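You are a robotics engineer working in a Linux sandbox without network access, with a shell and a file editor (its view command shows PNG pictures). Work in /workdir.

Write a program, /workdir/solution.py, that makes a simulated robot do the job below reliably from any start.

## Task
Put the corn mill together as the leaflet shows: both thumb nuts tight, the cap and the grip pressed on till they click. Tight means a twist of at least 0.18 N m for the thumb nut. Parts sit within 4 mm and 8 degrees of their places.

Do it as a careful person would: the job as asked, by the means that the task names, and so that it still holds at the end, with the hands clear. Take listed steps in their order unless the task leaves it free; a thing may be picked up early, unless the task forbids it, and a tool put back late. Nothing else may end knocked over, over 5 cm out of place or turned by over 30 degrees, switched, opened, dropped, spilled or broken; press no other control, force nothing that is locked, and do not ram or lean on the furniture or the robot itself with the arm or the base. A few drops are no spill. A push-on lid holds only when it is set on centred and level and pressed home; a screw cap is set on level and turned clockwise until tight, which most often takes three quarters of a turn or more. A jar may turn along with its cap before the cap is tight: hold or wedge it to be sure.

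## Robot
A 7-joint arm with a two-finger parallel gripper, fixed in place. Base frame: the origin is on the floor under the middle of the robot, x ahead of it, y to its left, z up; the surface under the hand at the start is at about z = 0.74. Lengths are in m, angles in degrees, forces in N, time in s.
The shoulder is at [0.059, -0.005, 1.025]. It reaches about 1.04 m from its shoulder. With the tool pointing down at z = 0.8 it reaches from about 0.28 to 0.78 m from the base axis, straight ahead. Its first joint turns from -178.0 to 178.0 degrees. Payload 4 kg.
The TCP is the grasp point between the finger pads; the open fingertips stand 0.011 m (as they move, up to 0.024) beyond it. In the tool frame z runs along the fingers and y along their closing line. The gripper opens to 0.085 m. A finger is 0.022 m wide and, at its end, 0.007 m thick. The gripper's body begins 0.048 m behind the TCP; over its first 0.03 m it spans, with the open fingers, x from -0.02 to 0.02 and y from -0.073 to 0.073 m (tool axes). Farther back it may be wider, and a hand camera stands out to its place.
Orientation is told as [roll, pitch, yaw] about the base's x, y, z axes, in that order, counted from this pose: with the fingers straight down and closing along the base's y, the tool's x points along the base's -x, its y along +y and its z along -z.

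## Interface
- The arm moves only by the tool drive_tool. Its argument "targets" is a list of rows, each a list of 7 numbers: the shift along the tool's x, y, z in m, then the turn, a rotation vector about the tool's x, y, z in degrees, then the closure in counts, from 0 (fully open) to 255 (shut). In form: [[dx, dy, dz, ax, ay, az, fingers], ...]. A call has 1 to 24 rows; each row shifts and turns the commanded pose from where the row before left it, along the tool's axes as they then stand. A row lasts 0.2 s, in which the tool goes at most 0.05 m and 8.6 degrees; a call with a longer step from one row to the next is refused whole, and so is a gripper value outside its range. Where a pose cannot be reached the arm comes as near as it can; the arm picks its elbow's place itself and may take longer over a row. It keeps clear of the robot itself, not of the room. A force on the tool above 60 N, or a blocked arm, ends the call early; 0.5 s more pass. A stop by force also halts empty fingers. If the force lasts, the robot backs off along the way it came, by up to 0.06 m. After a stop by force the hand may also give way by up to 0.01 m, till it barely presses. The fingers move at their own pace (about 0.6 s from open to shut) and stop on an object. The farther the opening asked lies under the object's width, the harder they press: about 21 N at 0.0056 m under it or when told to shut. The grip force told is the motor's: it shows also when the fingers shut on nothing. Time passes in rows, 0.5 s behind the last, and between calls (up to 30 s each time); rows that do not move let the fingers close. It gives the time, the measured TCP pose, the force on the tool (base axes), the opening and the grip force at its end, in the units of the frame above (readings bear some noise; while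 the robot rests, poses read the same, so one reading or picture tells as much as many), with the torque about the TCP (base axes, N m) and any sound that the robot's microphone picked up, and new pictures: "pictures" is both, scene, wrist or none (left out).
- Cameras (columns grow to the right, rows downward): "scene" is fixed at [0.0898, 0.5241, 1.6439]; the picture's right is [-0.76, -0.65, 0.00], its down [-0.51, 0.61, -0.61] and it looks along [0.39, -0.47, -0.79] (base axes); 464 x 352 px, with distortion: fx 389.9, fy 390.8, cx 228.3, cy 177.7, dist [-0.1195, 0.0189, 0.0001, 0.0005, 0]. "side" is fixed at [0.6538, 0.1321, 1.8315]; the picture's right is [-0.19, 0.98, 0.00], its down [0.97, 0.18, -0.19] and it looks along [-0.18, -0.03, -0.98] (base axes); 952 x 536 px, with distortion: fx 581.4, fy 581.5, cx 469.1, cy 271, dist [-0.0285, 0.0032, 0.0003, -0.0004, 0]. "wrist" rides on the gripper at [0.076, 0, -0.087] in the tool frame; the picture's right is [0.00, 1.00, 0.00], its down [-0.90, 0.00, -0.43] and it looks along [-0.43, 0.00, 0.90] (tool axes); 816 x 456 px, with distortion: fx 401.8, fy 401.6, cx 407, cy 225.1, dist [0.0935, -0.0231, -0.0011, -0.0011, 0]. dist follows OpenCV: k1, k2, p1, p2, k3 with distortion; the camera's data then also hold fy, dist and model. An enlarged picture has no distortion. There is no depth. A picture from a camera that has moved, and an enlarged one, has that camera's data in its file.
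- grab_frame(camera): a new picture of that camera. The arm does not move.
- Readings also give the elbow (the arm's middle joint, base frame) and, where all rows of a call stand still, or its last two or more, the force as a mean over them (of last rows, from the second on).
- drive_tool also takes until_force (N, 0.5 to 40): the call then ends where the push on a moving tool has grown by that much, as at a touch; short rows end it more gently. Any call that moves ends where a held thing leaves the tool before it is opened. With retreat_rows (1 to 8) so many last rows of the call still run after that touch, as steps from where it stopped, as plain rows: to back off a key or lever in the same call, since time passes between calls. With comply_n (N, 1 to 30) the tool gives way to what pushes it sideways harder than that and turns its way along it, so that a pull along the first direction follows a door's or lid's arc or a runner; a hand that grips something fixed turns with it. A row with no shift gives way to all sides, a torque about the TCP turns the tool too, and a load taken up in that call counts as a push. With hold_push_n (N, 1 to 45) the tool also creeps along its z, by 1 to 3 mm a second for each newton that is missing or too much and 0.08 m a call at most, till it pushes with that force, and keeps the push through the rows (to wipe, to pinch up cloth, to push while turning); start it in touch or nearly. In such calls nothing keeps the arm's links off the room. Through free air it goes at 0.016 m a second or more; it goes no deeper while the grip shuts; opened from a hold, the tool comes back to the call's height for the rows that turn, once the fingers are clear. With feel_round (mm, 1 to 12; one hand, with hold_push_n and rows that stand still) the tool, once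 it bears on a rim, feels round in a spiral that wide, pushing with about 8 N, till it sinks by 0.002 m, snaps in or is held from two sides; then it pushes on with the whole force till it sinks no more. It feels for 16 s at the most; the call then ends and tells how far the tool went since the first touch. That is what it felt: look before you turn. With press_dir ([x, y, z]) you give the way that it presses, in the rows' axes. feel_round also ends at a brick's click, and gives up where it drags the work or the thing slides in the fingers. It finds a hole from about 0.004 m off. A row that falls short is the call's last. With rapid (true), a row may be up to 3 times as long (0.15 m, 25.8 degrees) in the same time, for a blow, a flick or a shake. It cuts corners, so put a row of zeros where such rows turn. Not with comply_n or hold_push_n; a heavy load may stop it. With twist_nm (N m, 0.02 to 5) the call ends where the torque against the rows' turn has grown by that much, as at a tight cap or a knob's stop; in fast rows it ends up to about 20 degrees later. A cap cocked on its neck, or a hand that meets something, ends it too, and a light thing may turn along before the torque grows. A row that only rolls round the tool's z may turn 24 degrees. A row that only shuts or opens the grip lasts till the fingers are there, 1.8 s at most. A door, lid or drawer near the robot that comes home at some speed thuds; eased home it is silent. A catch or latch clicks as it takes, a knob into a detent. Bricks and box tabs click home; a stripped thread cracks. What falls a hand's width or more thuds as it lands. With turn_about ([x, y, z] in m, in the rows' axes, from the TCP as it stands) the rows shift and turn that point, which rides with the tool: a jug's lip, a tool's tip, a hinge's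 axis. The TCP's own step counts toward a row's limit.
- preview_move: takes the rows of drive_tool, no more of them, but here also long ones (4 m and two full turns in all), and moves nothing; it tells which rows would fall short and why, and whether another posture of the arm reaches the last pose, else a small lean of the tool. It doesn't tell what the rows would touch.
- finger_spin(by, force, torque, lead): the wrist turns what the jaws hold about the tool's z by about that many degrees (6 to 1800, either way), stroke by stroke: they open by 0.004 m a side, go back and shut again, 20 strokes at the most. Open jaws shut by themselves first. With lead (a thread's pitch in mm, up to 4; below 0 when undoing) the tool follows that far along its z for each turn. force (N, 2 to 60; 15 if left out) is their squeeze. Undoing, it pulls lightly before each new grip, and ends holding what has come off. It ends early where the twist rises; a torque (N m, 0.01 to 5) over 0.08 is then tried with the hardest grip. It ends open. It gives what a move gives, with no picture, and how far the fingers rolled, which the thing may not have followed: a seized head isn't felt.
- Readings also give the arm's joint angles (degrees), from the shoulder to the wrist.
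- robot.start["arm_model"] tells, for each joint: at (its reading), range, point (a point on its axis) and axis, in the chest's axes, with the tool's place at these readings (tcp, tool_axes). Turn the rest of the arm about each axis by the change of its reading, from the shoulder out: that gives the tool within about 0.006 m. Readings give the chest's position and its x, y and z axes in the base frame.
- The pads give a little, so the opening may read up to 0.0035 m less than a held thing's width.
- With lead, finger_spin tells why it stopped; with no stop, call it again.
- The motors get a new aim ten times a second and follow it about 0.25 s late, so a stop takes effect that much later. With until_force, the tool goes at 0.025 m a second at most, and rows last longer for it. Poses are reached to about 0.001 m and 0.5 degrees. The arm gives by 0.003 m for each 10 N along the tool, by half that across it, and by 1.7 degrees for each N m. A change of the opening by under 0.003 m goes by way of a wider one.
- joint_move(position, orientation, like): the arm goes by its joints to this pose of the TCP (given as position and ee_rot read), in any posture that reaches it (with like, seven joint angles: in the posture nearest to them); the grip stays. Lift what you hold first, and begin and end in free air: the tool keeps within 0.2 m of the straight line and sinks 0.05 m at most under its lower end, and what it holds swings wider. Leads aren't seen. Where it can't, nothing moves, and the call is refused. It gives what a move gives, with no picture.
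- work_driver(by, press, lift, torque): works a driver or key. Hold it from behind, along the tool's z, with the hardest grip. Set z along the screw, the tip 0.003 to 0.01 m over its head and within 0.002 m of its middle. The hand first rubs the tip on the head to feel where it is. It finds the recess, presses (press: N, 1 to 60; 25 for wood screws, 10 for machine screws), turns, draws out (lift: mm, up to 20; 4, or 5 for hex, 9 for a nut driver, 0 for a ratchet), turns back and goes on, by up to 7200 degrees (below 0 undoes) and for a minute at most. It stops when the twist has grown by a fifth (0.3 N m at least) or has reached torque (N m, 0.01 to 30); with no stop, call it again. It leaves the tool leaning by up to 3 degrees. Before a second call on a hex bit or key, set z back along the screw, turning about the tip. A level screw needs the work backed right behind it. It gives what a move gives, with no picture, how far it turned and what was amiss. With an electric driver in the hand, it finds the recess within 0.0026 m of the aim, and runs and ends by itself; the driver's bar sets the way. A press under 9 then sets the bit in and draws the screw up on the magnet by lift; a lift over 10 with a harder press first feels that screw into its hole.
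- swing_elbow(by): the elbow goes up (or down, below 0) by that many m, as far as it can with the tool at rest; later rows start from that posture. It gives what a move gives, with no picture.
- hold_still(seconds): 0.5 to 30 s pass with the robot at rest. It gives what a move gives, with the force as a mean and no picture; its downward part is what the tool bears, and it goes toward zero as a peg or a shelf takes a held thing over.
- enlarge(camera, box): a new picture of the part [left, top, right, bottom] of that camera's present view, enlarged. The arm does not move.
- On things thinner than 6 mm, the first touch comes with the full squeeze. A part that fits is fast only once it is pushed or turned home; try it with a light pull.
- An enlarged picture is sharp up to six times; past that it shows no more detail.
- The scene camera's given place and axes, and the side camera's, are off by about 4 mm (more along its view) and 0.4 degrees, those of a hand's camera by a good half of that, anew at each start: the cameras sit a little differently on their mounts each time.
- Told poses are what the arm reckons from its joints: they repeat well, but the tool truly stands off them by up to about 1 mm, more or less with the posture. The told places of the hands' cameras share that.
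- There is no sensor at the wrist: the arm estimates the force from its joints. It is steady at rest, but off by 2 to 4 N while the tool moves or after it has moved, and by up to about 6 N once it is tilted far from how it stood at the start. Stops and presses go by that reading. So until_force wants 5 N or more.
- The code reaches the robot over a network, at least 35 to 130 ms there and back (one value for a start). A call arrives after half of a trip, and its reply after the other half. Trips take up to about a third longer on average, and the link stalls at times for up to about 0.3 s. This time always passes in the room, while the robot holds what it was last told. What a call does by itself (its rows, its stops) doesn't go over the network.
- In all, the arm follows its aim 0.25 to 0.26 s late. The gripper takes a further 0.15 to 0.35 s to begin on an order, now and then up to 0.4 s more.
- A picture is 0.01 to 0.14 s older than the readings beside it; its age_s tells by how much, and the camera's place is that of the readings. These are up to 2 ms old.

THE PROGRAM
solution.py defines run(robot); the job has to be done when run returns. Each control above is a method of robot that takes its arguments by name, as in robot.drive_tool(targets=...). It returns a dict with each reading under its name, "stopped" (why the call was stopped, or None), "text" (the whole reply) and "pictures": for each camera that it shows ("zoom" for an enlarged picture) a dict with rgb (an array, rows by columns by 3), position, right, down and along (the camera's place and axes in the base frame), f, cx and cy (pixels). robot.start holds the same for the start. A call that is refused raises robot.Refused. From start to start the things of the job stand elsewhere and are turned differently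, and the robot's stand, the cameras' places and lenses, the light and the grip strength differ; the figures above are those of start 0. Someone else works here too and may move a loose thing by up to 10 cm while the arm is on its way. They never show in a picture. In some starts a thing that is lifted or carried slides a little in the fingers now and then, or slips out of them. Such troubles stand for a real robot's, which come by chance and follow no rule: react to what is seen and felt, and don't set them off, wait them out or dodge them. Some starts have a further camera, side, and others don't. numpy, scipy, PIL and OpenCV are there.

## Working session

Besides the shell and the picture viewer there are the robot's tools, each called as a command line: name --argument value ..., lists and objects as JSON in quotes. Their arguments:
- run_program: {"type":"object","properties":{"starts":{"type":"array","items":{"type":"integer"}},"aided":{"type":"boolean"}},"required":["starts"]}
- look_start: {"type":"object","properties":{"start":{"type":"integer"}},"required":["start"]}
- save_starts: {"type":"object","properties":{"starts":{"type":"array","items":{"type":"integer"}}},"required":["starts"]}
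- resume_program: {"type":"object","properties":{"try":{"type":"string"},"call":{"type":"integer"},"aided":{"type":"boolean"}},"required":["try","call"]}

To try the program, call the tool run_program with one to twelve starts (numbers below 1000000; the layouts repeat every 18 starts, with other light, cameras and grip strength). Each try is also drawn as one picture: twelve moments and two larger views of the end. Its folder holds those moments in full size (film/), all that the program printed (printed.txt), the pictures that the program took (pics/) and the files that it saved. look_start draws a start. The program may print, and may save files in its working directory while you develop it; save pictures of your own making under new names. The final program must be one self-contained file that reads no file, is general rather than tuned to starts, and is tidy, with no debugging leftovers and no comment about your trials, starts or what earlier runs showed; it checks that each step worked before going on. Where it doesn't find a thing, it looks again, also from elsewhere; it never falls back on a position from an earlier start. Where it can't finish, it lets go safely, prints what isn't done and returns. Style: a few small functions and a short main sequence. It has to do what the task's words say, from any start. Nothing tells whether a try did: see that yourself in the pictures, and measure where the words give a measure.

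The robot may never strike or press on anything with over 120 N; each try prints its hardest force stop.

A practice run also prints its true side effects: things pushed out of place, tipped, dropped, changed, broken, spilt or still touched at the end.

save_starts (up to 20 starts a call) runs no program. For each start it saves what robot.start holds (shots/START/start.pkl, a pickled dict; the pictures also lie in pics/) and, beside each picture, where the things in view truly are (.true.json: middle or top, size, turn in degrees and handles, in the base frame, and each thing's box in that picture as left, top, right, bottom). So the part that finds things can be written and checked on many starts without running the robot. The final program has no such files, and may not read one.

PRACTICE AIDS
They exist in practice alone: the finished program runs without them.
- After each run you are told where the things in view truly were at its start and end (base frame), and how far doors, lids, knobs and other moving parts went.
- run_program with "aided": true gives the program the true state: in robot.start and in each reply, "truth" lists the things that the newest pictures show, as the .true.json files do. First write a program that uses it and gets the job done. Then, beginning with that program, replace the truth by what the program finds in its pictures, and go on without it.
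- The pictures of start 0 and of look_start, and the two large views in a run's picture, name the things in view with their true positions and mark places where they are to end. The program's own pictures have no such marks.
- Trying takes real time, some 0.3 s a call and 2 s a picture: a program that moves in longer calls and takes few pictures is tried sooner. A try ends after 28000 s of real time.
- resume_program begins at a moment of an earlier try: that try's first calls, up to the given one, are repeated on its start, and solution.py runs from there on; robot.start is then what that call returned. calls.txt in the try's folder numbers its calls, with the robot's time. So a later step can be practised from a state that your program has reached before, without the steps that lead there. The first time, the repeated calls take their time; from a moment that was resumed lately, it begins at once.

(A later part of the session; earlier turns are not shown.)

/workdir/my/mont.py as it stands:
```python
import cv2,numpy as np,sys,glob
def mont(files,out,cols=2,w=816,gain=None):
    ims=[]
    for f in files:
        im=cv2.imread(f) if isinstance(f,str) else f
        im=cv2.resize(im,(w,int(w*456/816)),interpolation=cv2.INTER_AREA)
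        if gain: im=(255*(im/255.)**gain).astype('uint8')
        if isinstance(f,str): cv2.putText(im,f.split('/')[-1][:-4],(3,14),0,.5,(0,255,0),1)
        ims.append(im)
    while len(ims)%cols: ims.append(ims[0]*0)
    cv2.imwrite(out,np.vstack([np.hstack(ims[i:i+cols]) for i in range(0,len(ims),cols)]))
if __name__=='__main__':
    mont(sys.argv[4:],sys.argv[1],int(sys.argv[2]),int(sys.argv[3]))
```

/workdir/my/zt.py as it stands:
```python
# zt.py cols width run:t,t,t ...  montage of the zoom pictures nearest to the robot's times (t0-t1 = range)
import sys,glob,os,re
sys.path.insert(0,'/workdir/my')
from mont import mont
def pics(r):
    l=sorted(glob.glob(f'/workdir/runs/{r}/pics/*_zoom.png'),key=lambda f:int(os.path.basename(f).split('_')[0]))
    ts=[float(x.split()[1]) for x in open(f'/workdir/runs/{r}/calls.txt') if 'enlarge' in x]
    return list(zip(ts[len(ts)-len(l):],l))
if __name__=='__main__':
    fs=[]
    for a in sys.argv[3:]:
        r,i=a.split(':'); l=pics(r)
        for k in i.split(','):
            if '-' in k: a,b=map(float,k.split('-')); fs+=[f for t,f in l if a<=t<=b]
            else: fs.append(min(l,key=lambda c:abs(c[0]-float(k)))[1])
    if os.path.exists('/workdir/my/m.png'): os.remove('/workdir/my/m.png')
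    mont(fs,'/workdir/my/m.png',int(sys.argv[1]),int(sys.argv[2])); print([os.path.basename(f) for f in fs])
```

```bash
cd /workdir && sed -n '1,23p' runs/014_start48/printed.txt; sed -n '1,30p' runs/014_start53/printed.txt | grep -v "hold\|base\|down\|confirm"; grep -h "TROUBLE\|forget" runs/014_start53/printed.txt | head -3; python3 my/zt.py 3 600 014_start48:60-97
```

```text
[45] mill 0.66 at [0.548  0.1006 0.7397] 35.3 [np.float64(-0.37), np.float64(0.41)]
[50] inspect bar: bar 0.89 at [ 0.735 -0.093  0.752] tilt 0
[56] inspect ring: ring 0.78 at [0.721 0.144 0.74 ] tilt 0
[61] inspect hopper: hopper 0.89 at [0.654 0.346 0.752] tilt 0
[66] inspect spindle: spindle 0.56 at [0.551 0.47  0.752] tilt 0
[71] inspect drawer: drawer 0.69 at [0.444 0.384 0.74 ] tilt 0
[77] inspect nut: nut 0.84 at [ 0.475 -0.053  0.74 ] tilt 0
[82] inspect grip: grip 0.79 at [ 0.457 -0.101  0.74 ] tilt 0
[87] inspect crank: crank 0.77 at [ 0.631 -0.167  0.752] tilt 0
[92] inspect nut: nut 0.82 at [ 0.46  -0.205  0.74 ] tilt 0
[97] inspect cap: cap 0.89 at [ 0.522 -0.326  0.74 ] tilt 0
[97] room: tow 0 blocking []
[102] pick drawer cost 0.2 lean 0 seen 0.59/0.69 [-0.2 -0.3  0.7]
[114]  hold 0.63 0.63 [-0.5 -0.1 -0.3] [0.1 0.3 0.1]
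[124]  in [-0.5 -0.2  0.4]
[141]  pushed -96.7
[151] pick ring cost 0.9 lean 0 seen 0.82/0.78 [-0.3  0.2  0.3]
[172]  hold 0.89 0.89 [0.4 0.1 0.4] [ 0.3 -0.1 -0. ]
[172]  base 0.80 [ 0.  -0.1  0.3]
[182]  down [0.3 0.2 0.4]
[186]  confirm 0.90 [-0.4  0.4  0.4] 1.2
[189] pick spindle cost 0.2 lean 0 seen 0.57/0.56 [-0.1  0.3 -0. ]
[204]  hold 0.63 0.63 [-0.6 -0.   0.2] [-0.   0.1 -0.1]
[48] mill 0.66 at [0.6463 0.075  0.7398] 92.6 [0, np.float64(0.61)]
[53] inspect nut: nut 0.83 at [ 0.646 -0.048  0.752] tilt 0
[60] inspect grip: grip 0.83 at [0.5   0.088 0.74 ] tilt 0
[66] inspect nut: nut 0.83 at [0.451 0.022 0.74 ] tilt 0
[72] inspect drawer: drawer 0.64 at [0.623 0.27  0.752] tilt 0
[78] inspect hopper: hopper 0.90 at [0.721 0.429 0.752] tilt 0
[83] inspect spindle: spindle 0.47 at [0.536 0.455 0.752] tilt 0
[88] inspect ring: ring 0.79 at [0.439 0.366 0.74 ] tilt 0
[94] inspect crank: crank 0.61 at [ 0.614 -0.153  0.752] tilt 0
[97] inspect cap: cap 0.87 at [ 0.557 -0.267  0.752] tilt 0
[102] inspect bar: bar 0.92 at [ 0.678 -0.18   0.752] tilt 0
[102] room: tow 0 blocking ['nut', 'grip']
[106] pick nut cost 0.2 lean 0 seen 0.86/0.83 [ 0.1 -0.2  0.1]
[130]  put 0.81 [ 0.4 -0.2  0. ]
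[130] room: tow 0 blocking ['grip']
[133] pick grip cost 0.1 lean 0 seen 0.67/0.83 [ 0.4  0.6 -0. ]
[163]  put 0.81 [-0.  -0.5 -0. ]
[163] room: tow 0 blocking []
[167] pick drawer cost 0.2 lean 0 seen 0.60/0.64 [0.5 0.4 0.4]
[193]  in [ -0.2 -56.5  -0.4]
[194] TROUBLE the drawer does not go into its opening
[216]  put 0.63 [0.2 3.1 0.2]
[247] mill 0.69 at [0.646  0.0746 0.7397] -87.4 [np.float64(0.62), 0]
[194] TROUBLE the drawer does not go into its opening
[1118] TROUBLE the grip does not go down into its place
[1232] TROUBLE the grip does not go down into its place
['040_zoom.png', '042_zoom.png', '045_zoom.png', '047_zoom.png', '049_zoom.png', '052_zoom.png', '054_zoom.png', '057_zoom.png', '059_zoom.png', '062_zoom.png', '064_zoom.png', '066_zoom.png', '069_zoom.png', '071_zoom.png']
```

View /workdir/my/m.png

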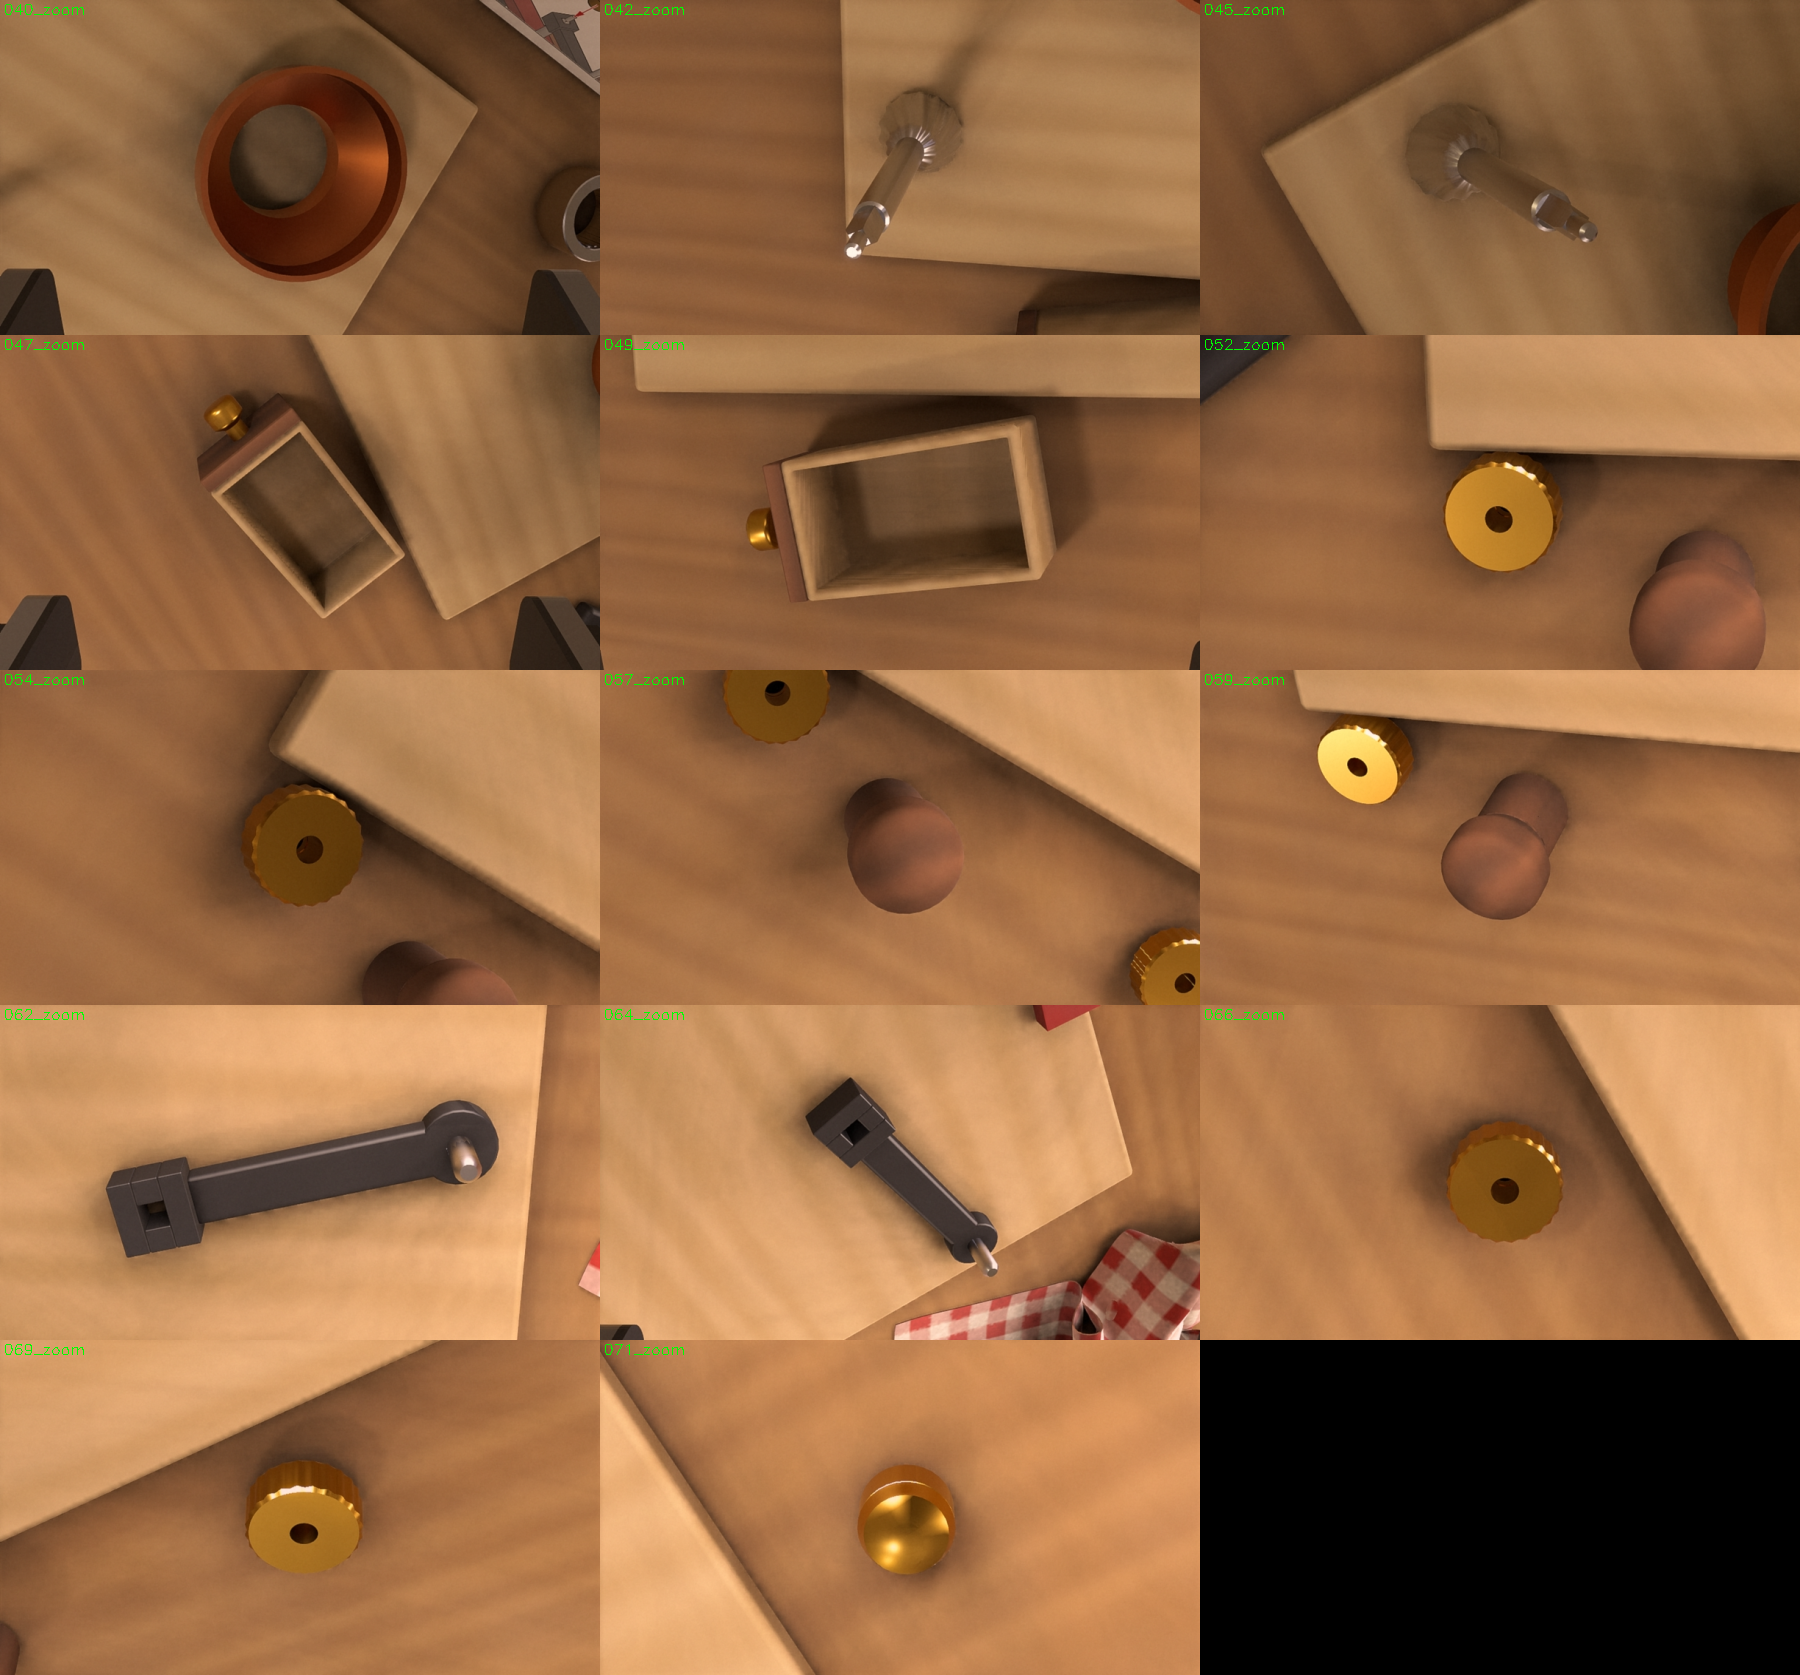

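```bash
cd /workdir && sed -n '24,40p' runs/014_start53/printed.txt; python3 my/zt.py 3 620 014_start48:236-250 014_start53:175-192,260-270
```

```text
[182]  hold 0.54 0.60 [-2.2  1.1  1. ] [3.9 1.1 0. ]
[193]  in [ -0.2 -56.5  -0.4]
[194] TROUBLE the drawer does not go into its opening
[201]  hold 0.42 0.52 [-3.  -1.7  1.7] [-3.2  5.9  0.8]
[212]  down [ 0.1  0.2 -1.9]
[216]  put 0.63 [0.2 3.1 0.2]
[247] mill 0.69 at [0.646  0.0746 0.7397] -87.4 [np.float64(0.62), 0]
[247] room: tow 0 blocking []
[253] pick drawer cost 0.2 lean 0 seen 0.65/0.64 [1.  0.5 0.5]
[268]  hold 0.57 0.57 [-0.4  0.6  0.6] [ 0.9 -0.1  0.1]
[278]  in [-1.  -1.8  0.2]
[293]  pushed -97.0
[301] pick ring cost 0.9 lean 0 seen 0.84/0.79 [0.2 0.4 0.2]
[320]  hold 0.84 0.84 [-0.6  0.1 -0.1] [-0.1 -0.5  0. ]
[320]  base 0.80 [ 0.2  0.5 -0. ]
[328]  down [-0.2  0.4  0.7]
[332]  confirm 0.82 [-0.4 -0.1  0.6] 0.4
['186_zoom.png', '188_zoom.png', '190_zoom.png', '192_zoom.png', '194_zoom.png', '149_zoom.png', '210_zoom.png']
```

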